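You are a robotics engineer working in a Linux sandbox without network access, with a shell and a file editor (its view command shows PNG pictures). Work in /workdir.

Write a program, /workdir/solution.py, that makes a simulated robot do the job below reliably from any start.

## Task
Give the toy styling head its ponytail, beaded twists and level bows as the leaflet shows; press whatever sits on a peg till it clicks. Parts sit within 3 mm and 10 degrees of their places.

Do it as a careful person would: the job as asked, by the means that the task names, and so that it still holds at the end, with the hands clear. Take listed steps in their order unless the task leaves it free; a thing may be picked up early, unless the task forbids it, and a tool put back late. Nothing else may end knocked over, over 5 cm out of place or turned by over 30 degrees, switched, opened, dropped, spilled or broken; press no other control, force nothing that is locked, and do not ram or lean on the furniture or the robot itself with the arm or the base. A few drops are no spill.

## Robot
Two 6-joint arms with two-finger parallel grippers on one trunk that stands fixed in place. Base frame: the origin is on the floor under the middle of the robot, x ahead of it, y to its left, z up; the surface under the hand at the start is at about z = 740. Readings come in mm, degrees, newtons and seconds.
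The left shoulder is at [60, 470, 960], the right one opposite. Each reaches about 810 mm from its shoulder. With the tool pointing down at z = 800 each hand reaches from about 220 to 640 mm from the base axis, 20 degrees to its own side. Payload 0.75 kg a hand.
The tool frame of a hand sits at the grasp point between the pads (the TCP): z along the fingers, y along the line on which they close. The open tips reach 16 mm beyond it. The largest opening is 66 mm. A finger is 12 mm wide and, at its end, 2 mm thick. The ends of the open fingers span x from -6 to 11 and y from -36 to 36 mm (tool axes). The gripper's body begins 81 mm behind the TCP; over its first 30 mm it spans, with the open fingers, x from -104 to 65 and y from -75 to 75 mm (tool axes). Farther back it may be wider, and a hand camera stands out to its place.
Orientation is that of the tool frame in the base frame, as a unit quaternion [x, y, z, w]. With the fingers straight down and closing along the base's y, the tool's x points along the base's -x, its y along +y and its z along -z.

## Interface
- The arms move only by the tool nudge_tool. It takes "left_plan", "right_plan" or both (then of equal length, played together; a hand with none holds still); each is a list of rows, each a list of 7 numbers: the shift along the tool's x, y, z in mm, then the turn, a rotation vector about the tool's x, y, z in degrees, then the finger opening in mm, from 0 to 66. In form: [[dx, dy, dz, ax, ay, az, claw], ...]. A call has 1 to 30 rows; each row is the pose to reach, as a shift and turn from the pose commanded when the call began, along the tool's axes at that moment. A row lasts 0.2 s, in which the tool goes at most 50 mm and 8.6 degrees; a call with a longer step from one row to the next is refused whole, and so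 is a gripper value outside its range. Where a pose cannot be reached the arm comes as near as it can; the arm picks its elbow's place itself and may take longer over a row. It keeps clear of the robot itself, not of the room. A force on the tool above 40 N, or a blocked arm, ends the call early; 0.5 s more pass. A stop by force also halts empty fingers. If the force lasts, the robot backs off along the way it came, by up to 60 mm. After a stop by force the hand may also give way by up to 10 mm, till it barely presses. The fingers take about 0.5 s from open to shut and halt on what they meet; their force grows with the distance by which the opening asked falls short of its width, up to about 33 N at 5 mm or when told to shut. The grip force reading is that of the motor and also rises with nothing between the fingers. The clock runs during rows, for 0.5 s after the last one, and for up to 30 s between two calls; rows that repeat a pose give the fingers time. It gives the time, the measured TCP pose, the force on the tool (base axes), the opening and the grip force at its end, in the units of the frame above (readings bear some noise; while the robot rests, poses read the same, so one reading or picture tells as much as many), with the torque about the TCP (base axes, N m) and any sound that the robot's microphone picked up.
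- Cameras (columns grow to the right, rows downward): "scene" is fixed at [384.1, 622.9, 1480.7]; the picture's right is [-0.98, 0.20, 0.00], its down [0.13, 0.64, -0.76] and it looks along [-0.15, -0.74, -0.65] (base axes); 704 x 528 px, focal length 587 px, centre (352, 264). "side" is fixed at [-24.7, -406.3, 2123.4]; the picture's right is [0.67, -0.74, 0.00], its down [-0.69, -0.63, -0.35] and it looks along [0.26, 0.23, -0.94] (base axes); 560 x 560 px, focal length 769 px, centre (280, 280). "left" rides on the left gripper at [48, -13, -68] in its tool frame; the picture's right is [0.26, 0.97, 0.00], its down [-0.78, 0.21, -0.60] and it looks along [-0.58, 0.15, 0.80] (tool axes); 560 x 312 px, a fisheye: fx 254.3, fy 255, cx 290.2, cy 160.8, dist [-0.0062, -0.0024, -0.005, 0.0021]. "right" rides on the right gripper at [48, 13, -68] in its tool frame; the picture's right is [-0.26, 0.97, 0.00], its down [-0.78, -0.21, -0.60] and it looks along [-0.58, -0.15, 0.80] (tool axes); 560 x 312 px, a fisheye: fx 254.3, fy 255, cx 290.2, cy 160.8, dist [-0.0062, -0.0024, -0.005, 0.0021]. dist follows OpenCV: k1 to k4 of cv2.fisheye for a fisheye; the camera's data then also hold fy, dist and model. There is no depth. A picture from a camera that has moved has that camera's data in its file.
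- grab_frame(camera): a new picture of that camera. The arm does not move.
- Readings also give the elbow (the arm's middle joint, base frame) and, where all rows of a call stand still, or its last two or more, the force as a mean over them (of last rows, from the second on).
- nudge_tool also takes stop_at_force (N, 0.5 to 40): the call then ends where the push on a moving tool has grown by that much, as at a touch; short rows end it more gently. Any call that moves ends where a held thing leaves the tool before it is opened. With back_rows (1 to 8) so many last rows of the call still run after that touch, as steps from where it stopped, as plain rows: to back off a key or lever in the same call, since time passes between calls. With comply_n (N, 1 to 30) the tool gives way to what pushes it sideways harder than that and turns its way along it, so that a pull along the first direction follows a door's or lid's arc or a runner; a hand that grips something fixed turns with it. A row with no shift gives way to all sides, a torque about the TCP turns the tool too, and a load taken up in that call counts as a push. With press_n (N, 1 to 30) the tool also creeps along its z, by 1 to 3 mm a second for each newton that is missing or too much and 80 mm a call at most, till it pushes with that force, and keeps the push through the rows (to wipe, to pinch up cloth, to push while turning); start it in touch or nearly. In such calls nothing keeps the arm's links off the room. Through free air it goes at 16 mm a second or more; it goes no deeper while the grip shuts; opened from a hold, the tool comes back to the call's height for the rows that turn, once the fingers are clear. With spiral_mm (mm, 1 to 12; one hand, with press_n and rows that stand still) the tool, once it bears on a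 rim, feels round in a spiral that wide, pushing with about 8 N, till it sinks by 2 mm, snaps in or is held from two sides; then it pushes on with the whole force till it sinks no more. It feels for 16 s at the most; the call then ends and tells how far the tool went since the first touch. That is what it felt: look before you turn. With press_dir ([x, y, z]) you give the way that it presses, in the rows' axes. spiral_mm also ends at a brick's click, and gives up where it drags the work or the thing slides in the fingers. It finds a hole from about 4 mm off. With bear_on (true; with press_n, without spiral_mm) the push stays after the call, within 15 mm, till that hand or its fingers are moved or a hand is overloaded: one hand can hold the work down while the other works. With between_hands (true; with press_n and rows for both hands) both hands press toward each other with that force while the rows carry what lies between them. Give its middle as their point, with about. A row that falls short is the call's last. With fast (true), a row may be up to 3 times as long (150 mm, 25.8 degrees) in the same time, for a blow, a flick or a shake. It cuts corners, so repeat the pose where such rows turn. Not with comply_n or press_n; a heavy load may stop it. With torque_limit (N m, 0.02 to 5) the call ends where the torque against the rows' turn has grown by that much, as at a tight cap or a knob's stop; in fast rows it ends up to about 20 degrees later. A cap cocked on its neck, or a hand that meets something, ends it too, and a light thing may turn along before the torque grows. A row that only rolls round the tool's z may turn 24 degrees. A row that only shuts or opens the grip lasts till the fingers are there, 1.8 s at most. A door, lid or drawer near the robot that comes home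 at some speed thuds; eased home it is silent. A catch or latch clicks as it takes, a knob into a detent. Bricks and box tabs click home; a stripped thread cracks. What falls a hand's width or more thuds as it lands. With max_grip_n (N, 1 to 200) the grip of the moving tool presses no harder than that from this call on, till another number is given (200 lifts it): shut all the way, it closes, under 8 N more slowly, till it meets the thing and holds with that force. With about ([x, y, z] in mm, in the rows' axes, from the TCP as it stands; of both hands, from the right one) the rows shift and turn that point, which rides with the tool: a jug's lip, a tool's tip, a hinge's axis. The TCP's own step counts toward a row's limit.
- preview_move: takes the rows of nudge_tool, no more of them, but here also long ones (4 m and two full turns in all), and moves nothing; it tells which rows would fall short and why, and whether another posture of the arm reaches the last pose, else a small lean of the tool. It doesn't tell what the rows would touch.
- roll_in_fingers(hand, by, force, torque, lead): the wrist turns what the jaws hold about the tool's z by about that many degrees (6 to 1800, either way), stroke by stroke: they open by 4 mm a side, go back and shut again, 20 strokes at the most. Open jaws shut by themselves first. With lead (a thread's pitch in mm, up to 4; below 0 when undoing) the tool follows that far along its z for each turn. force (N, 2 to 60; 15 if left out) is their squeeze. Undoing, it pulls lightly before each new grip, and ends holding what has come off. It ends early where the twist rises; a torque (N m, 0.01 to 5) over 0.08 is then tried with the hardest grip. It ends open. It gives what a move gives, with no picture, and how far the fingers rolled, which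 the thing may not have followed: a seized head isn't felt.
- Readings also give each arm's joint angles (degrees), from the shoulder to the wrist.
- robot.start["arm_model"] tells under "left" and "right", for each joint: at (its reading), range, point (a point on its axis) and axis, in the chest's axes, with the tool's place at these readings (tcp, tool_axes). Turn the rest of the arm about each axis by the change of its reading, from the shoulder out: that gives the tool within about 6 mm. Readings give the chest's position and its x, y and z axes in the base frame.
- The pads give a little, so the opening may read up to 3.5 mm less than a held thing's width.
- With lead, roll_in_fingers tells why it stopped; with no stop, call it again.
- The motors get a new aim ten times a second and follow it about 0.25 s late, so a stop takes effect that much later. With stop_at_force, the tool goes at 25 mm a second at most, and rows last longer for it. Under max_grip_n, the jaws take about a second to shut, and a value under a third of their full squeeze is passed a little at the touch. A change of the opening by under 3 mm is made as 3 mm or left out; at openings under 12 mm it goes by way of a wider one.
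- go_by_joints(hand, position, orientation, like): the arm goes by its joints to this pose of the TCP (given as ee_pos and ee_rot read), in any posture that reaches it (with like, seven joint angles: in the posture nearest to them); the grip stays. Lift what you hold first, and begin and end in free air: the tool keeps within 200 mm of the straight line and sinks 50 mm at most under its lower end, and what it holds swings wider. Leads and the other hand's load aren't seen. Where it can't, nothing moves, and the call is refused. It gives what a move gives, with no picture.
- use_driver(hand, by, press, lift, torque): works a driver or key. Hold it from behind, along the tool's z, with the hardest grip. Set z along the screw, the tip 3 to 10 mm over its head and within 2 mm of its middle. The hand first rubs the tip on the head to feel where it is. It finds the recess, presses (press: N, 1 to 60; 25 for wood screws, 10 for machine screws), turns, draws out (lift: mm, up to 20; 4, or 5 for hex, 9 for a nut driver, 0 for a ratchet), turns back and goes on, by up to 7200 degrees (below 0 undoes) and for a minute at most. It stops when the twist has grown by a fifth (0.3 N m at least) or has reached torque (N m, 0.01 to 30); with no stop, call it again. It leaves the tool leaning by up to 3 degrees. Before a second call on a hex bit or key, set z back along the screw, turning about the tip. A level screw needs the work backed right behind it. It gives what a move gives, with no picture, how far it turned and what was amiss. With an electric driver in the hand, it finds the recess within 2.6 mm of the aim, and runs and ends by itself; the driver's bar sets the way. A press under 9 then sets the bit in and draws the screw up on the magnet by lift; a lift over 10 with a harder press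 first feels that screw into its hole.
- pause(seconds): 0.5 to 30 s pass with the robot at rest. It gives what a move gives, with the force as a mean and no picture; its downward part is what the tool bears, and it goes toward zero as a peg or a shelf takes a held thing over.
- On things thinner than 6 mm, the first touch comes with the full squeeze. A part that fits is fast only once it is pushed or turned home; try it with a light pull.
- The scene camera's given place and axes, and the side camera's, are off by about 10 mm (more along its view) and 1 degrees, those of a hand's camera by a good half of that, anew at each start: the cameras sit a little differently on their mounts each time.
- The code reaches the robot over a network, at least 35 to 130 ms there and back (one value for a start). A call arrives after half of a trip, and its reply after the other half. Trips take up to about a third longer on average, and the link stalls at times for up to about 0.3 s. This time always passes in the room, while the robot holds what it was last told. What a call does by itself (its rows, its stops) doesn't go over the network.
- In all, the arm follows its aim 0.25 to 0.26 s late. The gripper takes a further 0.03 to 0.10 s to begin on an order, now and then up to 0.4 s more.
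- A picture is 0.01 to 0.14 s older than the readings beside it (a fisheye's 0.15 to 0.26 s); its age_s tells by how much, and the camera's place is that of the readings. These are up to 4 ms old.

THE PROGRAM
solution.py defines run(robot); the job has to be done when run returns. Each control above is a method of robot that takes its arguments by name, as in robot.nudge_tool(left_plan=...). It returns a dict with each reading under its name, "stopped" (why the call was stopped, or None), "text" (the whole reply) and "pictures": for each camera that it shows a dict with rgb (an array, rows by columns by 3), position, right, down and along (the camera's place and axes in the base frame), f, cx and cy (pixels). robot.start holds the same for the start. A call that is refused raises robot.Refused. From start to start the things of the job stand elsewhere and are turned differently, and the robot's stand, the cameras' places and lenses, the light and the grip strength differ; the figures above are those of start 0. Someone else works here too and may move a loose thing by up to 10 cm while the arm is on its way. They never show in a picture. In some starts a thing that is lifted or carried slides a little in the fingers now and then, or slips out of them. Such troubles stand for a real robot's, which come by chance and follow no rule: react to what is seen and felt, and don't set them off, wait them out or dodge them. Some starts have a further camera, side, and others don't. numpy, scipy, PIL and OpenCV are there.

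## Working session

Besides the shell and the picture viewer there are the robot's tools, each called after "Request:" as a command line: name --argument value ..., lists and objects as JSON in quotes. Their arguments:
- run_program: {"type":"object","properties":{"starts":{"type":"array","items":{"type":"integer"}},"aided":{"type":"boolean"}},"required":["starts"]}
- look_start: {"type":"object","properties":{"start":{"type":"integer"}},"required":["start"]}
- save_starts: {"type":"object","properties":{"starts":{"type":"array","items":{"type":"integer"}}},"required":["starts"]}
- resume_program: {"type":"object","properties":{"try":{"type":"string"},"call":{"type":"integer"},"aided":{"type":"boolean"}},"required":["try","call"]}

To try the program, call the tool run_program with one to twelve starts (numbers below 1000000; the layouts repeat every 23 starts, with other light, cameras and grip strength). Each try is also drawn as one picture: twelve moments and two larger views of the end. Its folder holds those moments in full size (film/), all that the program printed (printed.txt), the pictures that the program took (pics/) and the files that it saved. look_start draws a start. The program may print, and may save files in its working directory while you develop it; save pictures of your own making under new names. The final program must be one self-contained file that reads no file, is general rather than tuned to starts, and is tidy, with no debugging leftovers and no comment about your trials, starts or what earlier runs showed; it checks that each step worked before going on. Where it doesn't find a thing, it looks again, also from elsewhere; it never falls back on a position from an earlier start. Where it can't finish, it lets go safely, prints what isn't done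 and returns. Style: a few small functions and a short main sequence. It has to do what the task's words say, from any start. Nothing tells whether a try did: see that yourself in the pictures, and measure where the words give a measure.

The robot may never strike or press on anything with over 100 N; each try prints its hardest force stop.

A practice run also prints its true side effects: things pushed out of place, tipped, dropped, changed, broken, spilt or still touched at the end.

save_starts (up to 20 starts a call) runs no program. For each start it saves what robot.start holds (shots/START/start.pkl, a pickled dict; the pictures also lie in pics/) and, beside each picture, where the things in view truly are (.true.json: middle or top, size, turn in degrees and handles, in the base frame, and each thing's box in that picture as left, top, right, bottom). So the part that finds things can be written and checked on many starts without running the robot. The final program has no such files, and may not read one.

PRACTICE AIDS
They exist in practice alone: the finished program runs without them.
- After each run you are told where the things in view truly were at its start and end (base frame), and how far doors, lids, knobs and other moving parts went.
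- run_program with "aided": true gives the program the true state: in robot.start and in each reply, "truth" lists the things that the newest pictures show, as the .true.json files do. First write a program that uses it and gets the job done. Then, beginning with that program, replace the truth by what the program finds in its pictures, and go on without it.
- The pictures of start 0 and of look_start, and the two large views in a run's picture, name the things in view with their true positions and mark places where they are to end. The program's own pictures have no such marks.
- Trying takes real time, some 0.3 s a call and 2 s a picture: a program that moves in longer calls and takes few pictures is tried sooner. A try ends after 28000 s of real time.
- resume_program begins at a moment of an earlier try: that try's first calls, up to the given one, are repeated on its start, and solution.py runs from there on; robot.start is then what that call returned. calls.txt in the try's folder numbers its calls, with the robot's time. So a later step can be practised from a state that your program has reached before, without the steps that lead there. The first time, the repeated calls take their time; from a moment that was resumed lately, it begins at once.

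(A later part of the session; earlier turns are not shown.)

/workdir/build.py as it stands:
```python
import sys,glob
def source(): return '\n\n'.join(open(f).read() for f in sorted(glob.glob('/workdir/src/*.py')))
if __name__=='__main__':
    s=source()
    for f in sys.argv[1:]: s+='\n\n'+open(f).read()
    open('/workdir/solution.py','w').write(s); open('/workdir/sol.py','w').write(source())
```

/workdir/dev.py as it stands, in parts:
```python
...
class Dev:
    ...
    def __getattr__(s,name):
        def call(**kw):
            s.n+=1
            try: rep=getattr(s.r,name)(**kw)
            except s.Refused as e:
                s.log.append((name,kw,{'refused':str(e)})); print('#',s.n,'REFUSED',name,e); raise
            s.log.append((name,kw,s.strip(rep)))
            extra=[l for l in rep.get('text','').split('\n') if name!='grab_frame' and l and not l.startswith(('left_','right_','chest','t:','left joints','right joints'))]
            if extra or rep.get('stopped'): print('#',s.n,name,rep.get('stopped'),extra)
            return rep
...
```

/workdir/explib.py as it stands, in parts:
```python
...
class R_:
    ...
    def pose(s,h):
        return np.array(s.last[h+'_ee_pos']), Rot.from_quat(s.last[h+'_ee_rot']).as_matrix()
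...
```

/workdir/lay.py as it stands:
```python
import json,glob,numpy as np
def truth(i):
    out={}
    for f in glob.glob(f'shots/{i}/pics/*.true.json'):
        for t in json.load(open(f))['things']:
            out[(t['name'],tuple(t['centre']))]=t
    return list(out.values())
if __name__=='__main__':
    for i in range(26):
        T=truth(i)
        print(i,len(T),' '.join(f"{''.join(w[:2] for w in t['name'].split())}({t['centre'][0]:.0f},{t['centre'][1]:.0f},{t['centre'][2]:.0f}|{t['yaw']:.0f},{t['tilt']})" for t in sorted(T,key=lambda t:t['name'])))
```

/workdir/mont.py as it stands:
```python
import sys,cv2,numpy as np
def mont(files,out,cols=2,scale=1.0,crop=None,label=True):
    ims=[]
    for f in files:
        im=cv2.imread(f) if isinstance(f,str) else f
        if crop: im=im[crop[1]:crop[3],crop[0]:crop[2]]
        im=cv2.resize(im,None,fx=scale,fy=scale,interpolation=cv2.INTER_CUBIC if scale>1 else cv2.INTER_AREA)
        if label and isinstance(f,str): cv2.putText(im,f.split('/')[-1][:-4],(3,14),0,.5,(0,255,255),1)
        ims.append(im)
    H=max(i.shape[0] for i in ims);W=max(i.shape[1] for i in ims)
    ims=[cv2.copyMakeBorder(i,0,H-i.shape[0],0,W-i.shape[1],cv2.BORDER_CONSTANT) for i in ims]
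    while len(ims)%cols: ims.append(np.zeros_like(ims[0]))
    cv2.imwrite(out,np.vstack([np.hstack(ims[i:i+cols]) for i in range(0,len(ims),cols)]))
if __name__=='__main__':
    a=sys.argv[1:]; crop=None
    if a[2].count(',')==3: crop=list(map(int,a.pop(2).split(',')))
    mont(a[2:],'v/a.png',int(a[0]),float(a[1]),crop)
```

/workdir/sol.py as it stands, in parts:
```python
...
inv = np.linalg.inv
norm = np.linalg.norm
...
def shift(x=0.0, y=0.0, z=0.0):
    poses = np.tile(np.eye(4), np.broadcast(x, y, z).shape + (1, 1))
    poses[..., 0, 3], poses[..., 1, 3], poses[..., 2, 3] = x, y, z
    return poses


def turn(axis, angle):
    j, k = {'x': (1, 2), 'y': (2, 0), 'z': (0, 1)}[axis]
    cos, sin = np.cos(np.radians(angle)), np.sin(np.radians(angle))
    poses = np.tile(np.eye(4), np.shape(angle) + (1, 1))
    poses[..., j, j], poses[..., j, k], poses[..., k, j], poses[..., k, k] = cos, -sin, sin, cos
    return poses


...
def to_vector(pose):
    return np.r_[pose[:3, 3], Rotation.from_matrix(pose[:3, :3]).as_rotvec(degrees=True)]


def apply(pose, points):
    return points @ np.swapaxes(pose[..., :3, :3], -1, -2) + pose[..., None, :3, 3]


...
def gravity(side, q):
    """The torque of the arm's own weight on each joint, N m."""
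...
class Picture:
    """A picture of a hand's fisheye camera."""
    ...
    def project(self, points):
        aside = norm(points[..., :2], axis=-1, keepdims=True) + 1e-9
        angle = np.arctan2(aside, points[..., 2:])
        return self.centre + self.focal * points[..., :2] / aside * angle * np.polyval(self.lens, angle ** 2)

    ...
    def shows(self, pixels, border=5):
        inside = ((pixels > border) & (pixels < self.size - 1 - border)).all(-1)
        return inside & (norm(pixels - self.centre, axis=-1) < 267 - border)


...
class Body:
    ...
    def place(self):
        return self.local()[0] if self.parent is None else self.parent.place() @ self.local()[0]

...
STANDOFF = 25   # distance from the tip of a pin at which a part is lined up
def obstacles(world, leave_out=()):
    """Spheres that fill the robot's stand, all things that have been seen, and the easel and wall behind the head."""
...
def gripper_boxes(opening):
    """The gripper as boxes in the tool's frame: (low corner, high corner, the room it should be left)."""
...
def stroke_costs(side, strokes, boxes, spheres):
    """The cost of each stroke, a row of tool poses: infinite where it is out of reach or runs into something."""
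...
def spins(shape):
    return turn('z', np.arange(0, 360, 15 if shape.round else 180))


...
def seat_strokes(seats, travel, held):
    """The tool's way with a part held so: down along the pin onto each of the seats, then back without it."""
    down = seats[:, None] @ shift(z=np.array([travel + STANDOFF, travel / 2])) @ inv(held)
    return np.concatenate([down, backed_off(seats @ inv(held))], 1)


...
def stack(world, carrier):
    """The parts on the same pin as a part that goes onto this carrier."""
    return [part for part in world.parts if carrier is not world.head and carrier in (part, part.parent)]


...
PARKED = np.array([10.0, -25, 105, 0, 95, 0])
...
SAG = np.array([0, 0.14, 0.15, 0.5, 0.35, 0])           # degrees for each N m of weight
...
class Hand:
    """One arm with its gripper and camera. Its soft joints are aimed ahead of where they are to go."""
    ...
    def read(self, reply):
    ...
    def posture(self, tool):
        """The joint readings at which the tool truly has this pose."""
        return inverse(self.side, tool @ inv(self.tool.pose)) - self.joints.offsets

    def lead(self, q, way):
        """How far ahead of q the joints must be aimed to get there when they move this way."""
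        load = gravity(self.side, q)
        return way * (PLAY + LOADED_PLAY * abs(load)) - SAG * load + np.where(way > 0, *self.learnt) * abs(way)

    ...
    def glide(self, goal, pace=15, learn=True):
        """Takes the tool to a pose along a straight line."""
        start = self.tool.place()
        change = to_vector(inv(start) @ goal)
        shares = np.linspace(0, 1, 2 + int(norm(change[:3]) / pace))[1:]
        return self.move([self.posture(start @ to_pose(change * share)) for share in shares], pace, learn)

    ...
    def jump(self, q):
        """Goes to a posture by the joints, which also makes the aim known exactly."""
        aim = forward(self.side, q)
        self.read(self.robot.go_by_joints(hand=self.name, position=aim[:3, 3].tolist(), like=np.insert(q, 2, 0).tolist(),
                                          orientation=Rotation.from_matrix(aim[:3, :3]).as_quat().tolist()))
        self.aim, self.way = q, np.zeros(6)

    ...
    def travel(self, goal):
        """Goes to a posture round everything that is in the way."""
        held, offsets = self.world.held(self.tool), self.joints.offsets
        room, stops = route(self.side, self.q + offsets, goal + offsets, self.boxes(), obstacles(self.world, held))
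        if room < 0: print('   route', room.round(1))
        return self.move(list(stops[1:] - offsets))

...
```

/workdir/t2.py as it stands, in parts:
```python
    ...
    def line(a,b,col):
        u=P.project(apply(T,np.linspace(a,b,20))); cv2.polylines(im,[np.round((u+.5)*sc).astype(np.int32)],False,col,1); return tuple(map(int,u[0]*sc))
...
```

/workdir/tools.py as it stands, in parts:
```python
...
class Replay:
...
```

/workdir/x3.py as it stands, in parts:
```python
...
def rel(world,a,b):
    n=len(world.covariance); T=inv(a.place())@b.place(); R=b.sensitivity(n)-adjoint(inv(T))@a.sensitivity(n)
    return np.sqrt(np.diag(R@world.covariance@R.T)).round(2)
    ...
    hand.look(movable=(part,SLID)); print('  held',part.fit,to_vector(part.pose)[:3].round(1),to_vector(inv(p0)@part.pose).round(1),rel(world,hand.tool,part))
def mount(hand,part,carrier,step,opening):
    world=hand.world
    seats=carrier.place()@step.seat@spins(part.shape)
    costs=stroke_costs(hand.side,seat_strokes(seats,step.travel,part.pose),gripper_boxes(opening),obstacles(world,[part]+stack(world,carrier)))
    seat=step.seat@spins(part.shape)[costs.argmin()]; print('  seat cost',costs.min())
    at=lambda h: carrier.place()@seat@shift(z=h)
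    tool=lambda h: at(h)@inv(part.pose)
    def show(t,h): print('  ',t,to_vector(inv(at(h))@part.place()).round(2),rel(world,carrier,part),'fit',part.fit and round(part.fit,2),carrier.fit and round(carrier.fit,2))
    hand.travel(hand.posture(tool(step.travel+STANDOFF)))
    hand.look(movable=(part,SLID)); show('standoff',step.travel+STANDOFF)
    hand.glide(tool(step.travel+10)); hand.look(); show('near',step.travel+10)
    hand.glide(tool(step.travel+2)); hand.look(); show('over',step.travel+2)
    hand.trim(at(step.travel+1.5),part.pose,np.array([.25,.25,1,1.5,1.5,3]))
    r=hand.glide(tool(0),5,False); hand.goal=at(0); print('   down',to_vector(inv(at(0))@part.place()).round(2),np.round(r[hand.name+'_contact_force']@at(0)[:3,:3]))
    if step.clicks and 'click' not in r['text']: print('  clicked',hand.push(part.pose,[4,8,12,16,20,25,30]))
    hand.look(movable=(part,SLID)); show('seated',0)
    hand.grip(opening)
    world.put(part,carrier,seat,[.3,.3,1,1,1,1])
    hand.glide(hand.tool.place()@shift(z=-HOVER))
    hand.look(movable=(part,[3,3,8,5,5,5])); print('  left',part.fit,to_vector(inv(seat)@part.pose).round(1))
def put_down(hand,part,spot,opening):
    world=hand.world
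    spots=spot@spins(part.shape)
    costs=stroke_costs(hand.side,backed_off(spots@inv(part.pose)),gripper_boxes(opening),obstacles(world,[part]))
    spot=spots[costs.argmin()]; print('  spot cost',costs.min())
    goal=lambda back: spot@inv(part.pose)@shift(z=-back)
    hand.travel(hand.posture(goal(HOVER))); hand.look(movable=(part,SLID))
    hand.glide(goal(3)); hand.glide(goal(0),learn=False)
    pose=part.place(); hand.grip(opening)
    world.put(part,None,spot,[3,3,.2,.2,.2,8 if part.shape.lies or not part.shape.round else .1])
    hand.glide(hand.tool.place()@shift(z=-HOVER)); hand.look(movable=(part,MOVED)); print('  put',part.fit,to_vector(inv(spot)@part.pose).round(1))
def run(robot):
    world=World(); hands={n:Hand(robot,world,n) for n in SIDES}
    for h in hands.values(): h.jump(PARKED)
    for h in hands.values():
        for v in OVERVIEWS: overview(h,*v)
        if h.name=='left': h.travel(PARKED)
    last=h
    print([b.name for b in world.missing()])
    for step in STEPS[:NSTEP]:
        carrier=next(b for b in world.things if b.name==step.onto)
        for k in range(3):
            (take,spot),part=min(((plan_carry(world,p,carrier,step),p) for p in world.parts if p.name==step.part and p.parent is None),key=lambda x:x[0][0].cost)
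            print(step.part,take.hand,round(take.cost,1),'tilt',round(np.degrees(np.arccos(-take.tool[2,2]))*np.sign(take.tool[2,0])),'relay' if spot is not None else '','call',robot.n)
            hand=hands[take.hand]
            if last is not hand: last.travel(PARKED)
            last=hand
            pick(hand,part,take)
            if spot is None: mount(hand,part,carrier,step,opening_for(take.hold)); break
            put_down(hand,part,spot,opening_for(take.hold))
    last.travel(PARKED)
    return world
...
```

View /workdir/v/a.png

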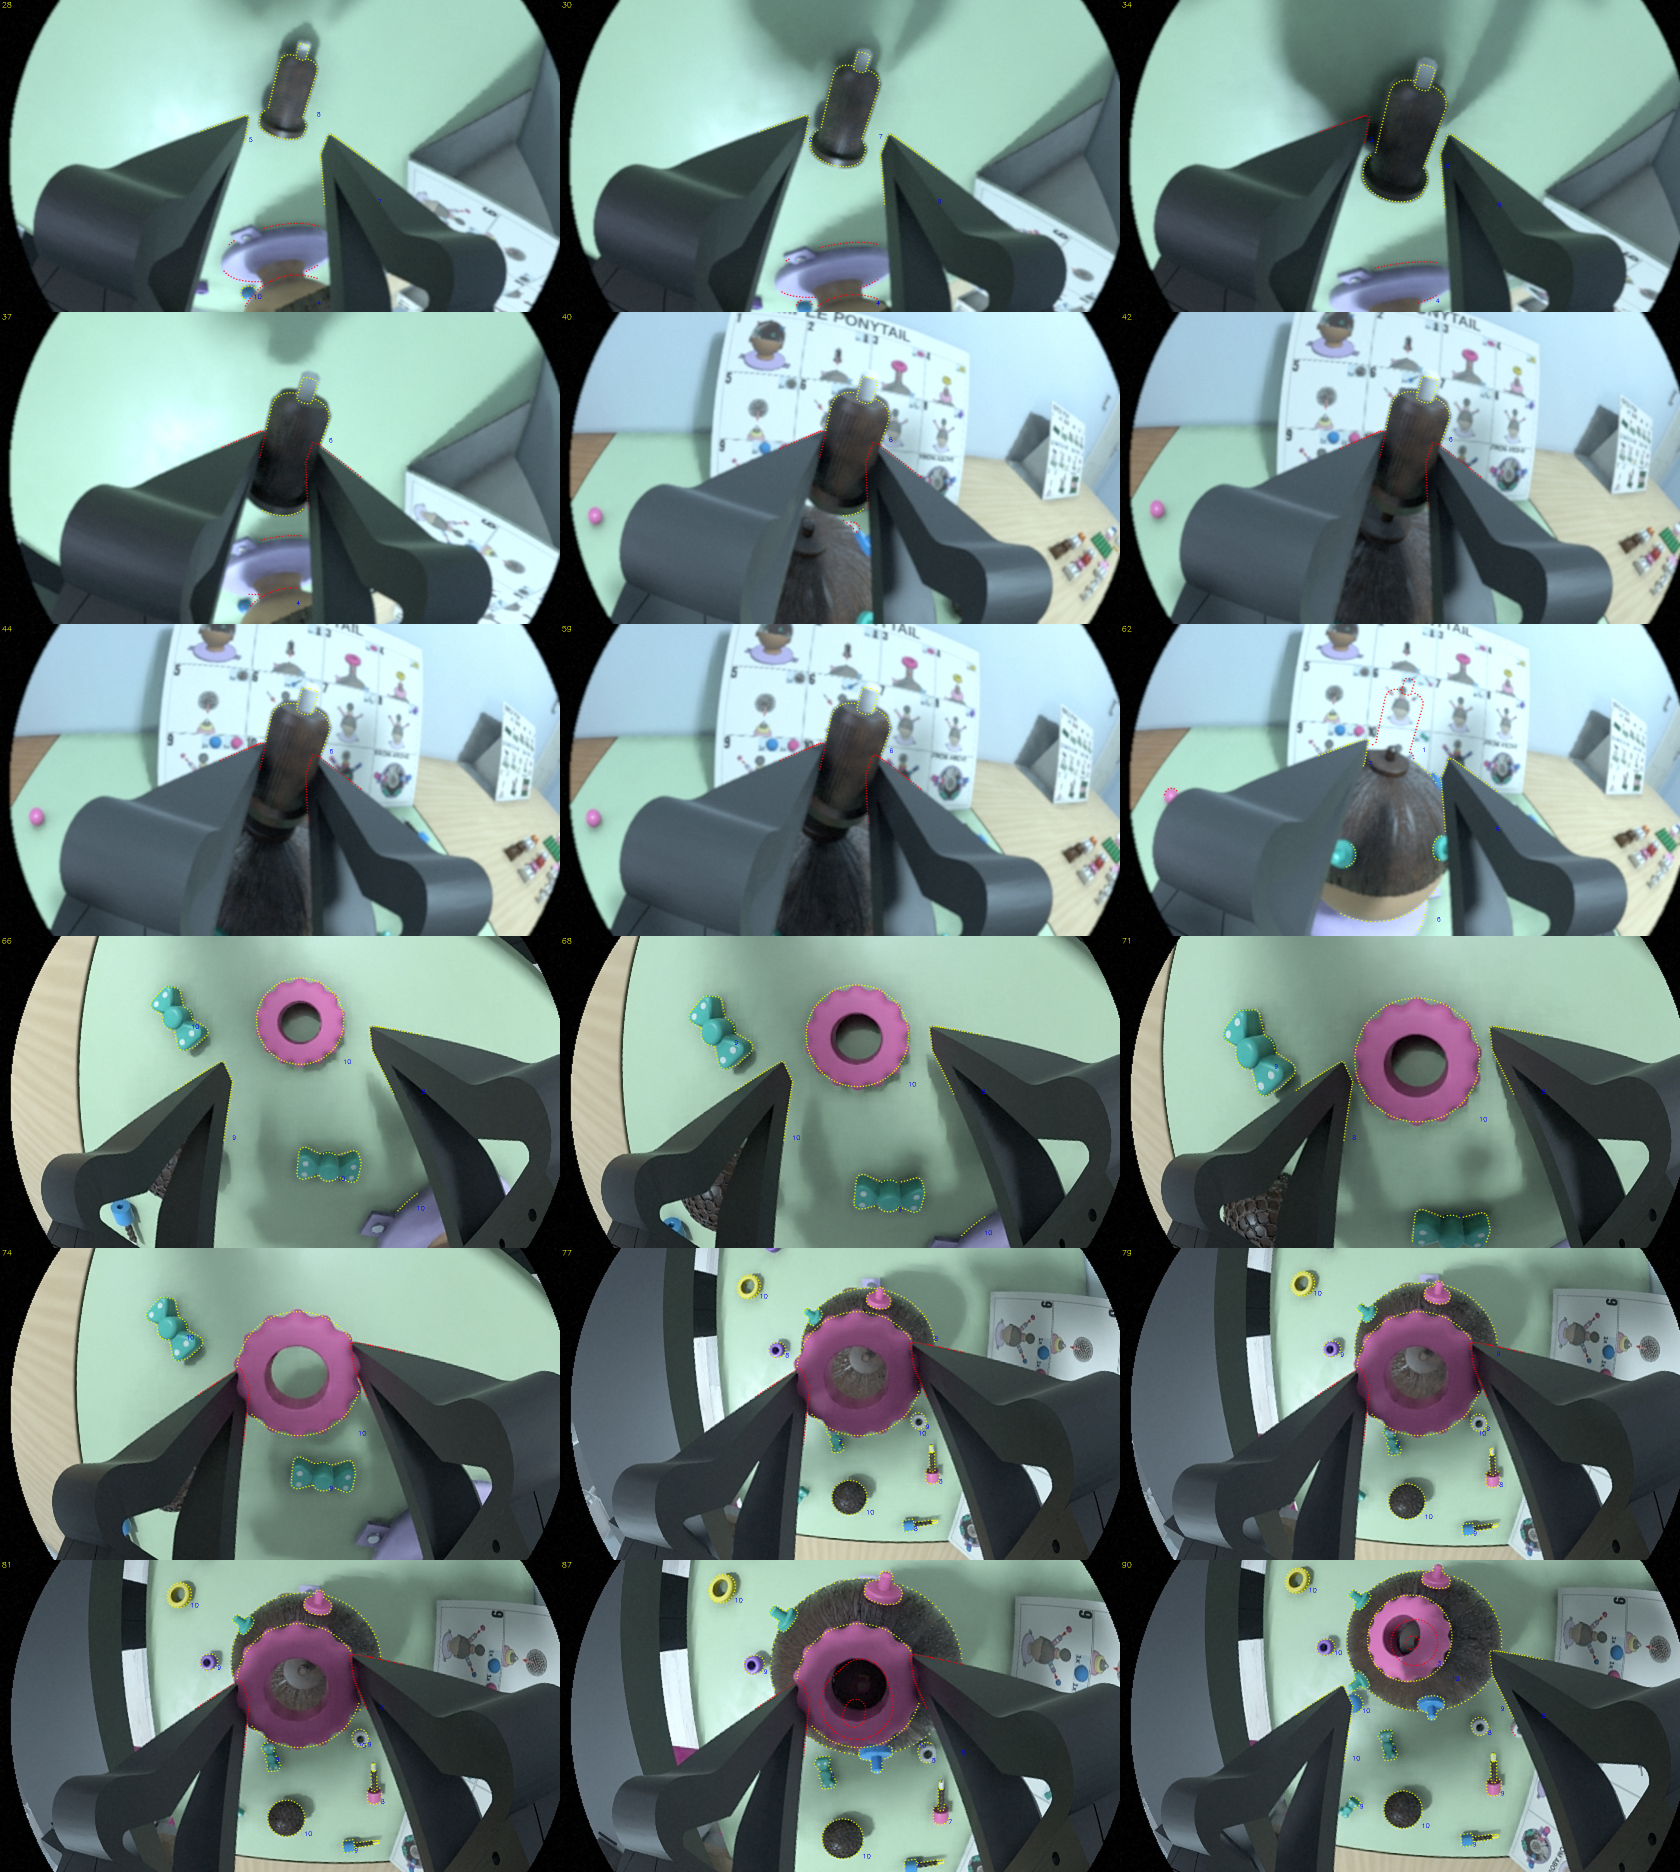

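```bash
cd /workdir && cat > t7.py <<'E'
from tools import *
import io,contextlib
exec(open(sys.argv[1]).read()); _s=Hand.send; L=[]
def send(s,aims,*a,**k):
    a0,q0=s.aim,s.q; rep=_s(s,aims,*a,**k); L.append((r.n,s.name,s.aim-a0,s.q-q0,s.aim-s.q+SAG*gravity(s.side,s.q),rep['t'],s.q)); return rep
Hand.send=send
r=Replay(sys.argv[2])
try:
    with contextlib.redirect_stdout(io.StringIO()): run(r)
except End: pass
f=lambda v:' '.join(f'{x:6.2f}' for x in v)
for n,h,da,dq,e,t,q in L:
    if int(sys.argv[3])<=n<=int(sys.argv[4]): print(n,h[0],'da',f(da),'| dq',f(dq),'| lag',f(e),f'{t:.1f}')
E
python3 t7.py x3.py 10 78 116; python3 t7.py x3.py 10 41 58
```

```text
78 r da  -0.41  -1.65   3.40   0.14  -2.95  -1.53 | dq  -0.18  -0.03   2.57   0.02  -2.61  -1.11 | lag  -0.15  -0.91   0.90   0.14  -0.42  -0.46 135.2
80 r da   0.29   1.98   1.24   0.11  -1.44  -0.45 | dq  -0.01   0.28   1.61   0.20  -1.79  -0.68 | lag   0.15   0.78   0.53   0.06  -0.07  -0.23 136.7
82 r da   0.00   0.00   0.21   0.00   0.00   0.00 | dq   0.10   0.13   0.20   0.00  -0.14  -0.19 | lag   0.05   0.65   0.54   0.05   0.06  -0.04 138.0
83 r da   0.00  -2.66   1.57   0.00  -1.63   0.00 | dq   0.03  -1.27   1.63  -0.11  -1.47   0.08 | lag   0.02  -0.75   0.48   0.16  -0.10  -0.12 139.0
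84 r da   0.00   0.00   0.00   0.00  -0.27   0.63 | dq  -0.03  -0.11   0.33   0.21  -0.28   0.21 | lag   0.06  -0.65   0.15  -0.04  -0.09   0.29 140.0
85 r da   0.00   0.00   0.00   0.00  -0.37   0.00 | dq  -0.01  -0.00  -0.02  -0.03  -0.20   0.18 | lag   0.07  -0.65   0.17  -0.02  -0.26   0.11 141.0
86 r da   0.00   4.69   3.54   0.71  -4.46  -3.01 | dq   0.03   3.10   3.61   0.70  -5.00  -3.10 | lag   0.04   0.97   0.08  -0.01   0.27   0.20 144.4
88 r da   0.00   0.00   0.00   0.00   0.00   0.00 | dq   0.02   0.15  -0.01  -0.10   0.13  -0.00 | lag   0.02   0.82   0.09   0.09   0.14   0.20 146.5
89 r da  -1.80  -4.77  -3.35  -0.88   6.42   0.45 | dq  -1.62  -3.15  -3.19  -0.79   6.59   0.49 | lag  -0.16  -0.83  -0.06  -0.01  -0.03   0.17 148.3
91 r da  26.20  20.72  -2.88 -10.99  -3.05 -62.49 | dq  26.06  19.10  -2.79 -10.99  -3.21 -62.35 | lag  -0.03   0.94  -0.20   0.05   0.10   0.02 152.7
93 r da   0.16   1.73   2.23   0.47  -3.13  -0.28 | dq   0.00   1.75   1.50   0.19  -2.91  -0.13 | lag   0.13   0.93   0.51   0.34  -0.11  -0.13 154.4
95 r da   0.33   1.75   0.81   0.34  -2.63  -0.16 | dq   0.40   1.73   0.79   0.11  -2.51   0.02 | lag   0.06   0.95   0.52   0.57  -0.23  -0.31 155.8
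96 r da   0.00   0.00   0.46   0.36  -0.85   0.00 | dq  -0.01   0.10   0.45   0.59  -0.74  -0.39 | lag   0.07   0.85   0.52   0.34  -0.33   0.08 156.9
97 r da   0.00   0.00  -0.81   0.00   0.00   0.00 | dq   0.01   0.29  -0.60   0.23   0.03  -0.10 | lag   0.06   0.57   0.31   0.10  -0.36   0.18 157.9
98 r da   0.00   0.00  -0.11  -0.53   1.07   0.00 | dq  -0.01   0.00   0.03  -0.26   0.41   0.15 | lag   0.08   0.57   0.17  -0.17   0.31   0.02 158.9
99 r da   0.00   0.00  -0.15  -0.14   0.32   0.00 | dq   0.02   0.01  -0.28  -0.30   0.92  -0.00 | lag   0.06   0.55   0.30  -0.01  -0.30   0.03 159.9
101 r da   0.00   0.00   0.00   0.00   0.00   0.00 | dq   0.00   0.00   0.00   0.00   0.00   0.00 | lag   0.06   0.55   0.30  -0.01  -0.30   0.03 161.9
102 r da  -0.84  -4.95  -3.22  -0.41   6.55   0.43 | dq  -0.65  -3.69  -2.66  -0.47   6.25   0.33 | lag  -0.14  -0.71  -0.22   0.04  -0.00   0.13 163.8
104 r da -19.82 -16.61  -5.16  -0.59   8.16  87.40 | dq -19.93 -18.34  -5.19  -0.68   8.23  87.39 | lag  -0.02   0.88  -0.12   0.14  -0.05   0.14 168.4
106 r da   0.22   0.36   3.11   0.50  -2.79  -0.50 | dq   0.18   0.32   2.64   0.25  -2.89  -0.01 | lag   0.02   0.93   0.35   0.39   0.05  -0.35 169.9
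108 r da  -0.17   0.24   1.13   0.00  -1.28  -0.25 | dq  -0.00   0.14   1.13   0.10  -1.29  -0.38 | lag  -0.15   1.03   0.36   0.29   0.05  -0.22 171.1
110 r da   0.00   0.14   0.00  -0.47   0.00   0.00 | dq  -0.02   0.09   0.11   0.02  -0.09  -0.01 | lag  -0.13   1.08   0.25  -0.20   0.14  -0.21 172.3
111 r da   0.00   0.00   0.00  -0.24   0.00   0.00 | dq   0.02   0.29  -0.02  -0.59  -0.00   0.01 | lag  -0.15   0.79   0.27   0.16   0.14  -0.22 173.3
112 r da   0.00  -1.80   0.00   0.55   0.00   0.00 | dq  -0.02  -0.39   0.03   0.59   0.11  -0.22 | lag  -0.13  -0.63   0.24   0.12   0.03  -0.00 174.3
113 r da   0.00   0.00   0.00  -0.26  -0.13   0.00 | dq  -0.05   0.00  -0.00   0.01   0.00  -0.01 | lag  -0.07  -0.63   0.24  -0.15  -0.10   0.01 175.3
114 r da   0.00   2.79   4.08   0.00  -4.96  -0.68 | dq  -0.09   1.17   4.19  -0.29  -5.29  -0.49 | lag   0.02   1.00   0.13   0.15   0.23  -0.18 178.2
116 r da   0.00   0.00   0.00   0.00   0.00   0.00 | dq   0.00  -0.01   0.06   0.09   0.05   0.01 | lag   0.02   1.00   0.07   0.06   0.18  -0.19 180.8
41 l da  -0.43   1.22   0.85   0.18   0.16   0.29 | dq  -0.47   0.78   0.82   0.14   0.03   0.53 | lag  -0.02   1.03   0.37   0.21   0.22  -0.31 79.7
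43 l da   0.21   0.99  -1.08   0.15   0.07   0.00 | dq  -0.02   1.01  -0.51   0.26  -0.03  -0.13 | lag   0.22   1.02  -0.20   0.10   0.33  -0.18 80.9
45 l da   0.00   0.00   1.60  -1.89   0.00   1.19 | dq   0.04   0.10   0.76  -1.78   0.19   0.82 | lag   0.17   0.91   0.63  -0.02   0.13   0.19 82.1
46 l da   0.00   0.00   0.00   0.00   0.00   0.98 | dq   0.01   0.06   0.01  -0.12   0.20   0.98 | lag   0.16   0.85   0.62   0.10  -0.08   0.19 83.1
47 l da   0.00   0.00   0.00  -0.24   0.00   0.00 | dq   0.02   0.02  -0.01  -0.03   0.09   0.00 | lag   0.14   0.83   0.63  -0.11  -0.16   0.19 84.2
48 l da   0.00   0.00   0.00  -0.26   0.00   0.00 | dq   0.00   0.00   0.00   0.00   0.00   0.00 | lag   0.14   0.83   0.63  -0.37  -0.16   0.19 85.1
49 l da   0.09   1.22  -1.95   2.05  -0.03  -1.06 | dq   0.06   0.60  -1.48   1.23   0.12  -0.87 | lag   0.16   1.45   0.17   0.46  -0.31  -0.00 86.4
50 l da  -0.01   0.37   0.23   0.30  -0.16  -0.00 | dq   0.01   0.19  -0.29   0.01   0.12  -0.22 | lag   0.14   1.63   0.68   0.75  -0.59   0.21 88.0
51 l da  -0.01   0.37   0.23   0.30  -0.16  -0.00 | dq  -0.02   0.08   0.05  -0.41   0.08   0.00 | lag   0.14   1.92   0.86   1.46  -0.84   0.21 89.6
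52 l da  -0.01   0.37   0.23   0.30  -0.16  -0.00 | dq   0.00   0.03  -0.04  -0.00   0.00  -0.19 | lag   0.13   2.26   1.12   1.77  -1.00   0.40 91.2
53 l da  -0.01   0.37   0.23   0.30  -0.16  -0.00 | dq   0.01  -0.01  -0.02   0.11  -0.01   0.20 | lag   0.11   2.65   1.36   1.97  -1.16   0.20 92.8
54 l da  -0.01   0.37   0.23   0.30  -0.16  -0.00 | dq  -0.01  -0.01   0.01   0.01  -0.07  -0.19 | lag   0.10   3.03   1.58   2.26  -1.25   0.39 94.4
55 l da  -0.02   0.46   0.28   0.38  -0.20  -0.00 | dq   0.01  -0.03   0.07  -0.13   0.01   0.17 | lag   0.08   3.52   1.79   2.77  -1.47   0.22 96.2
56 l da  -0.02   0.46   0.28   0.38  -0.20  -0.00 | dq  -0.01   0.02   0.02  -0.10   0.00  -0.00 | lag   0.07   3.96   2.05   3.25  -1.67   0.22 98.0
58 l da   0.10  -2.78  -1.69  -2.28   1.23   0.01 | dq   0.01  -0.09   0.08   0.10  -0.05   0.13 | lag   0.15   1.28   0.28   0.86  -0.39   0.10 104.6
```

```bash
cd /workdir && cat > t8.py <<'E'
from tools import *
import io,contextlib
# crops of holes facing the camera
exec(open(sys.argv[1]).read()); _l=Hand.look; C=[]
def look(s,**k):
    _l(s,**k); P=Picture(dict(r.log[r.n][2]['pictures'][s.name],rgb=r.rgb)); eye=inv(s.camera.place())
    for p in s.world.parts:
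        if p.known and p.fit and p.fit>.6:
            T=eye@p.place()
            if 'bead' in p.name: T=T@shift(z=15.3)@turn('x',180)
            elif not p.shape.lies: continue
            d=norm(T[:3,3]); f=T[:3,2]@T[:3,3]/d
            if f>.5 and P.shows(P.project(T[:3,3]),20):
                g=np.linspace(-14,14,200); X,Y=np.meshgrid(g,g); px=P.project(apply(T,np.stack([X,Y,0*X],-1)))
                im=cv2.remap(r.rgb[...,::-1],px.astype(np.float32),None,cv2.INTER_CUBIC); im=(255*(im/255.)**.6).astype(np.uint8)
                for k in range(-10,11): cv2.line(im,(100+int(k*200/28),195),(100+int(k*200/28),199-(10 if k%5==0 else 0)),(0,0,255),1)
                cv2.putText(im,f'{d:.0f} {f:.2f}',(2,12),0,.4,(0,0,255)); C.append((d/f,p.name,im))
Hand.look=look
for n in sys.argv[2:]:
    r=Replay(n)
    try:
        with contextlib.redirect_stdout(io.StringIO()): run(r)
    except End: pass
C.sort(key=lambda c:c[0]); mont([c[2] for k in ('twist','stem','bead') for c in [c for c in C if k in c[1]][:6]],'v/a.png',6,1)
E
python3 t8.py x3.py 10 9:0 9:2 9:4 9:5 9:6 9:7 9:8; python3 mont.py 4 0.7 runs/006_start23/pics/0[0-4]*_[lr]*.png && cp v/a.png v/b.png; python3 t8.py x3.py 10 9:0 9:2 9:4 9:5 9:6 9:7 9:8 >/dev/null; ls runs/006_start23/pics | wc -l
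```

```text
54
```

View /workdir/v/a.png

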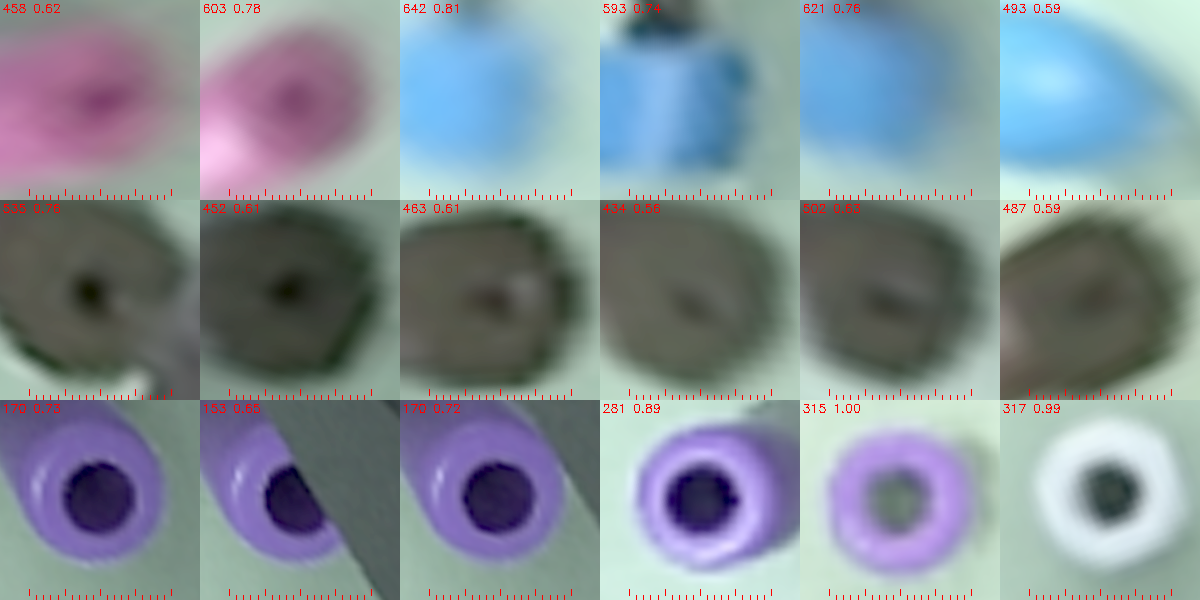

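```bash
cd /workdir && python3 - <<'E'
s=open('x3.py').read()
a=s.index("def mount("); b=s.index("def put_down")
new='''def mount(hand,part,carrier,step,opening):
    world=hand.world
    seats=carrier.place()@step.seat@spins(part.shape)
    costs=stroke_costs(hand.side,seat_strokes(seats,step.travel,part.pose),gripper_boxes(opening),obstacles(world,[part]+stack(world,carrier)))
    seat=step.seat@spins(part.shape)[costs.argmin()]; print('  seat cost',costs.min())
    at=lambda h: carrier.place()@seat@shift(z=h)
    tool=lambda h: at(h)@inv(part.pose)
    def show(t,h): print('  ',t,to_vector(inv(at(h))@part.place()).round(2),rel(world,carrier,part),'fit',part.fit and round(part.fit,2),carrier.fit and round(carrier.fit,2))
    for y in (40,-40):
        hand.travel(hand.posture(tool(step.travel)@shift(0,y,-60))); hand.look(movable=(part,SLID)); show('side',0)
    hand.travel(hand.posture(tool(step.travel+STANDOFF)))
    hand.look(movable=(part,SLID)); show('standoff',step.travel+STANDOFF)
    pos=lambda: to_vector(inv(at(0))@part.place())[:3].round(2)
    rng=np.random.default_rng(1)
    hand.glide(tool(step.travel+4))
    for k in range(24):
        o=shift(*rng.uniform(-1.8,1.8,2))
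        hand.glide(at(step.travel+3)@o@inv(part.pose)); p=pos()
        r=hand.glide(at(step.travel-4)@o@inv(part.pose),3,False)
        print('tap',o[:2,3].round(1),p,pos(),'click' in r['text'])
        hand.glide(part.place()@shift(z=step.travel+5-pos()[2])@inv(part.pose),5,False)
    hand.look(movable=(part,SLID)); show('after',0)
    for k in range(6):
        o=shift(*(2.5*np.array([np.cos(k*1.05),np.sin(k*1.05)])))
        hand.glide(at(step.travel+3)@o@inv(part.pose))
        hand.glide(at(step.travel-1)@o@inv(part.pose),3,False); p=pos(); t0=hand.robot.log[-1][2]['t']
        r=hand.read(hand.robot.nudge_tool(**{hand.name+'_plan':[[0,0,0,0,0,0,0]]*10},press_n=10,spiral_mm=5,press_dir=(-part.pose[:3,2]).tolist()))
        print('spiral',p,pos(),round(r['t']-t0,1))
        hand.aim,hand.way=hand.q+hand.lead(hand.q,np.zeros(6)),np.zeros(6)
        hand.glide(part.place()@shift(z=step.travel+22-pos()[2])@inv(part.pose),5,False); print('up',pos())
        hand.jump(hand.aim); hand.look(movable=(part,SLID)); print(pos(),to_vector(part.pose).round(1),hand.gap)
'''
s=s[:a]+new+s[b:]
s=s.replace("NSTEP=4","NSTEP=1").replace("    last.travel(PARKED)\n    return","    return")
open('x4.py','w').write(s)
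E
python3 build.py x4.py dev.py
```

```text
(no output)
```

Request:
run_program --starts '[9]'

```text
start 9: the program ran to its end; ended at 326 s after 153 calls; force stops 3, the hardest at 40 N; side effects: sty stem is still touched; picture: runs/011_start9/film.png
truly, at the start (base frame, mm): pink toy scrunchie middle [308.0, -275.0, 747.0], turned 100.0 degrees; yellow ponytail ring middle [261.0, -18.0, 746.0], turned 153.0 degrees; white hair bead middle [552.0, -201.0, 748.0], turned 171.0 degrees; purple hair bead middle [296.0, 40.0, 748.0], turned -74.0 degrees; white hair bead middle [498.0, -200.0, 748.0], turned 146.0 degrees; purple hair bead middle [304.0, -109.0, 748.0], turned -65.0 degrees; ponytail stem middle [523.0, 100.0, 751.0], turned 143.0 degrees; curly hair puff middle [406.0, -327.0, 763.0], turned 130.0 degrees; pink banded hair twist middle [527.0, -266.0, 750.0], turned 101.0 degrees; pink ball bobble middle [561.0, 166.0, 751.0], turned -109.0 degrees; blue banded hair twist middle [529.0, -387.0, 750.0], turned 11.0 degrees; blue ball bobble middle [340.0, -180.0, 751.0], turned -169.0 degrees; green toy bow middle [384.0, -234.0, 748.0], turned -77.0 degrees; green toy bow middle [322.0, -345.0, 748.0], turned -128.0 degrees
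truly, at the end (base frame, mm): pink toy scrunchie middle [308.0, -275.0, 747.0], turned 100.0 degrees; yellow ponytail ring middle [261.0, -18.0, 746.0], turned 153.0 degrees; white hair bead middle [552.0, -201.0, 748.0], turned 171.0 degrees; purple hair bead middle [296.0, 40.0, 748.0], turned -74.0 degrees; white hair bead middle [498.0, -200.0, 748.0], turned 146.0 degrees; purple hair bead middle [304.0, -109.0, 748.0], turned -65.0 degrees; ponytail stem middle [428.0, -101.0, 928.0], turned 86.0 degrees; curly hair puff middle [406.0, -327.0, 763.0], turned 130.0 degrees; pink banded hair twist middle [527.0, -266.0, 750.0], turned 101.0 degrees; pink ball bobble middle [561.0, 166.0, 751.0], turned -109.0 degrees; blue banded hair twist middle [529.0, -387.0, 750.0], turned 11.0 degrees; blue ball bobble middle [340.0, -180.0, 751.0], turned -169.0 degrees; green toy bow middle [384.0, -234.0, 748.0], turned -77.0 degrees; green toy bow middle [322.0, -345.0, 748.0], turned -128.0 degrees; leaflet middle [687.0, -226.0, 873.0], turned -90.0 degrees; white round brick middle [288.0, -661.0, 752.0], turned 84.0 degrees
1, the hardest at 40 N']
spiral [-1.77 -2.05 10.64] [-5.6  -0.3   9.76] 17.4
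# 139 nudge_tool None ['stops so far: 1, the hardest at 40 N']
up [-6.65  0.61 10.26]
# 140 go_by_joints None ['stops so far: 1, the hardest at 40 N']
[-5.53  2.11 24.24] [-12.2   0.1  10.6 131.5  -0.3 122.5] 18.4
# 142 nudge_tool None ['stops so far: 1, the hardest at 40 N']
# 143 nudge_tool None ['stops so far: 1, the hardest at 40 N']
# 144 nudge_tool stopped in row 10 (left hand): it sank and bears again, or is held from two sides; the commanded pose is now the measured one ['the left tool went since the first touch: [0.8, 3.2, -8.4]', 'heard: snap', 'stops so far: 1, the hardest at 40 N', 'stopped in row 10 (left hand): it sank and bears again, or is held from two sides; the commanded pose is now the measured one']
spiral [-0.55 -2.48 10.1 ] [-0.57  0.82  1.92] 17.0
# 145 nudge_tool stopped in row 9 (left hand): the force on the tool passed its limit at 40 N (the readings are from after the stop); the commanded pose is now the measured one ['stops so far: 2, the hardest at 40 N', 'stopped in row 9 (left hand): the force on the tool passed its limit at 40 N (the readings are from after the stop); the commanded pose is now the measured one']
up [-1.08  0.93  2.06]
# 146 go_by_joints None ['stops so far: 2, the hardest at 40 N']
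[-0.66  0.73  1.98] [-12.2   0.2  10.9 132.3  -0.5 121.5] 18.5
# 148 nudge_tool None ['stops so far: 2, the hardest at 40 N']
# 149 nudge_tool None ['stops so far: 2, the hardest at 40 N']
# 150 nudge_tool stopped in row 10 (left hand): it sank and bears again, or is held from two sides; the commanded pose is now the measured one ['the left tool went since the first touch: [0.2, 0.0, -1.1]', 'stops so far: 2, the hardest at 40 N', 'stopped in row 10 (left hand): it sank and bears again, or is held from two sides; the commanded pose is now the measured one']
spiral [-0.53  0.48  1.81] [0.6  0.62 1.7 ] 11.4
# 151 nudge_tool stopped in row 10 (left hand): the force on the tool passed its limit at 40 N (the readings are from after the stop); the commanded pose is now the measured one ['stops so far: 3, the hardest at 40 N', 'stopped in row 10 (left hand): the force on the tool passed its limit at 40 N (the readings are from after the stop); the commanded pose is now the measured one']
up [-0.02  0.81  1.9 ]
# 152 go_by_joints None ['stops so far: 3, the hardest at 40 N']
[-0.46  0.84  1.98] [-12.1   0.1  10.5 131.6  -0.3 122.1] 18.4
calls 153 real 315 cpu 8
```

```bash
cd /workdir && head -42 runs/011_start9/printed.txt | cut -c1-200
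```

```text
[]
stem left 2.0 tilt 90  call 25
  hover fit 0.78766555
   trim [ 1.05 -0.32  2.06 -0.02  0.03  0.3 ] [ 0.    0.23  0.   -0.33 -0.3   0.  ]
   trim [-0.42 -0.53  0.5   0.11 -0.64  0.07] [0.   0.   0.   0.17 0.   0.  ]
  at [-0.7 -0.2  0.2  0.1 -0.5 -0. ] [0.56 0.3  0.4  0.29 0.23 0.25]
  gap 18.5 19.4
  held 0.6413948 [-15.4   0.3  11.4] [-0.7 -0.3  0.4  0.  -0.1 -0.1] [0.63 0.25 0.52 0.58 1.97 1.  ]
  seat cost 0.9424757978903583
   side [-63.77 -42.73   5.56  -0.57  -0.71  -0.58] [0.84 0.37 0.6  0.52 1.72 1.01] fit 0.67 0.57
   side [-59.65  41.05   8.47   0.18  -0.51   0.06] [0.61 0.34 0.51 0.48 1.57 1.  ] fit 0.62 0.68
   standoff [-0.65  1.12 -0.82 -0.2  -0.44 -0.27] [0.81 0.71 0.76 0.45 1.42 1.  ] fit 0.66 None
tap [0.  1.6] [-0.27  1.03 12.33] [0.46 0.65 6.85] False
tap [-1.3  1.6] [-0.41  2.12 12.33] [0.22 1.64 7.87] False
tap [-0.7 -0.3] [-0.48 -0.87 10.3 ] [-0.3  -1.33  8.64] False
tap [ 1.2 -0.3] [-0.16 -1.47  9.67] [ 0.82 -2.22  8.38] False
tap [ 0.2 -1.7] [ 1.17 -1.16 11.51] [ 0.58 -1.87  8.49] False
tap [0.9 0.1] [ 0.61 -0.29 10.1 ] [0.66 1.06 7.51] False
tap [-0.6  1. ] [0.25 0.95 7.23] [-1.32  1.23  8.68] False
tap [-0.7 -0.2] [-1.05 -0.14 11.73] [0.11 0.17 7.6 ] False
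tap [-1.3 -0.3] [-2.44 -1.3  10.35] [-2.05 -1.52  8.45] False
tap [-1.1 -0.9] [-0.73 -0.8  11.61] [-0.34 -1.15  8.48] False
tap [ 0.9 -0.8] [ 0.65 -0.33 11.24] [ 0.93 -1.09  8.42] False
tap [-0.1  1.7] [-0.28  1.68 12.94] [0.17 2.68 8.61] False
tap [1.7 0.8] [1.23 1.16 9.58] [2.34 1.18 8.12] False
tap [ 0.1 -0.8] [ 0.31 -0.47 12.36] [ 0.45 -0.05  7.42] False
tap [-1.2  1.7] [-0.95  1.24 12.06] [-1.8   1.83  8.35] False
tap [ 0.1 -1.4] [-0.46 -0.84 11.39] [ 0.32 -1.41  8.28] False
tap [0.4 1. ] [ 1.43  2.33 12.25] [0.47 0.71 3.97] False
tap [0.4 1.5] [-0.11  1.37 12.91] [0.31 1.03 5.67] False
tap [-1.7  0.1] [-2.63 -0.97 10.83] [-1.48 -0.71  8.49] False
tap [-0.1 -1.6] [-0.28 -1.31 11.34] [-0.17 -1.84  8.41] False
tap [0.5 1.3] [ 1.15  1.29 12.48] [1.05 1.12 4.2 ] False
tap [ 0.3 -0.9] [ 0.41 -0.55 10.36] [ 0.9  -0.43  7.77] False
tap [1.2 0. ] [ 0.63 -0.55 12.14] [ 0.96 -0.19  7.18] False
tap [0.  0.9] [ 0.64  1.53 10.9 ] [0.42 1.11 7.41] False
   after [ 0.44  1.04 11.92  0.31 -0.56 -0.19] [0.86 0.78 0.81 0.43 1.33 0.99] fit 0.59 None
# 120 nudge_tool stopped in row 10 (left hand): it sank and bears again, or is held from two sides; the commanded pose is now the measured one ['the left tool went since the first touch: [-3.3, 2.4, -
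spiral [ 3.31 -0.63  8.48] [0.57 0.14 1.36] 8.1
up [-0.31  2.26 24.05]
[-0.25  2.22 25.92] [-14.4   0.3  10.9 128.9  -0.4 125.2] 18.4
# 126 nudge_tool stopped in row 10 (left hand): it sank and bears again, or is held from two sides; the commanded pose is now the measured one ['the left tool went since the first touch: [-0.1, -0.5, 
```

```bash
cd /workdir && tail -n +38 runs/011_start9/printed.txt | head -22 | sed 's/stopped in row [0-9]* (left hand)://g; s/; the commanded pose is now the measured one//g' | cut -c1-220; sed -i "s/            extra=\[l for l in/            if rep.get('stopped'): rep_s=rep['stopped'].split(':')[-1].split(';')[0][:60]\n            extra=[l for l in/; s/'left joints','right joints'/'left joints','right joints','stop'/; s/print('#',s.n,name,rep.get('stopped'),extra)/print('#',s.n,name[:5],rep.get('stopped') and rep_s,*extra)/" dev.py; cat dev.py | sed -n 14,22p
```

```text
# 120 nudge_tool  it sank and bears again, or is held from two sides ['the left tool went since the first touch: [-3.3, 2.4, -7.6]', ' it sank and bears again, or is held from two sides']
spiral [ 3.31 -0.63  8.48] [0.57 0.14 1.36] 8.1
up [-0.31  2.26 24.05]
[-0.25  2.22 25.92] [-14.4   0.3  10.9 128.9  -0.4 125.2] 18.4
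# 126 nudge_tool  it sank and bears again, or is held from two sides ['the left tool went since the first touch: [-0.1, -0.5, -6.3]', ' it sank and bears again, or is held from two sides']
spiral [0.84 1.81 7.85] [0.98 0.5  1.08] 4.2
up [-0.29  1.95 22.94]
[-0.16  1.87 25.68] [-14.3   0.3  10.8 128.9  -0.4 125.1] 18.4
# 132 nudge_tool None ['the left tool went since the first touch: [0.4, 0.9, -0.7]']
spiral [-0.64  0.83  7.95] [0.92 1.16 0.75] 18.2
# 133 nudge_tool  the force on the tool passed its limit at 40 N (the readings are from after the stop) ['stops so far: 1, the hardest at 40 N', ' the force on the tool passed its limit at 40 N (the readings are from aft
up [-0.99  1.15  2.31]
# 134 go_by_joints None ['stops so far: 1, the hardest at 40 N']
[-1.92  1.32  4.63] [-12.1   0.1   9.8 130.8  -0.3 123.2] 18.5
# 136 nudge_tool None ['stops so far: 1, the hardest at 40 N']
# 137 nudge_tool None ['stops so far: 1, the hardest at 40 N']
# 138 nudge_tool None ['the left tool went since the first touch: [-3.8, 3.3, -0.7]', 'stops so far: 1, the hardest at 40 N']
spiral [-1.77 -2.05 10.64] [-5.6  -0.3   9.76] 17.4
# 139 nudge_tool None ['stops so far: 1, the hardest at 40 N']
up [-6.65  0.61 10.26]
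# 140 go_by_joints None ['stops so far: 1, the hardest at 40 N']
[-5.53  2.11 24.24] [-12.2   0.1  10.6 131.5  -0.3 122.5] 18.4
            except s.Refused as e:
                s.log.append((name,kw,{'refused':str(e)})); print('#',s.n,'REFUSED',name,e); raise
            s.log.append((name,kw,s.strip(rep)))
            if rep.get('stopped'): rep_s=rep['stopped'].split(':')[-1].split(';')[0][:60]
            extra=[l for l in rep.get('text','').split('\n') if name!='grab_frame' and l and not l.startswith(('left_','right_','chest','t:','left joints','right joints','stop'))]
            if extra or rep.get('stopped'): print('#',s.n,name[:5],rep.get('stopped') and rep_s,*extra)
            return rep
        return call
    def save(s): _pk.dump(s.log,open('log.pkl','wb'))
```

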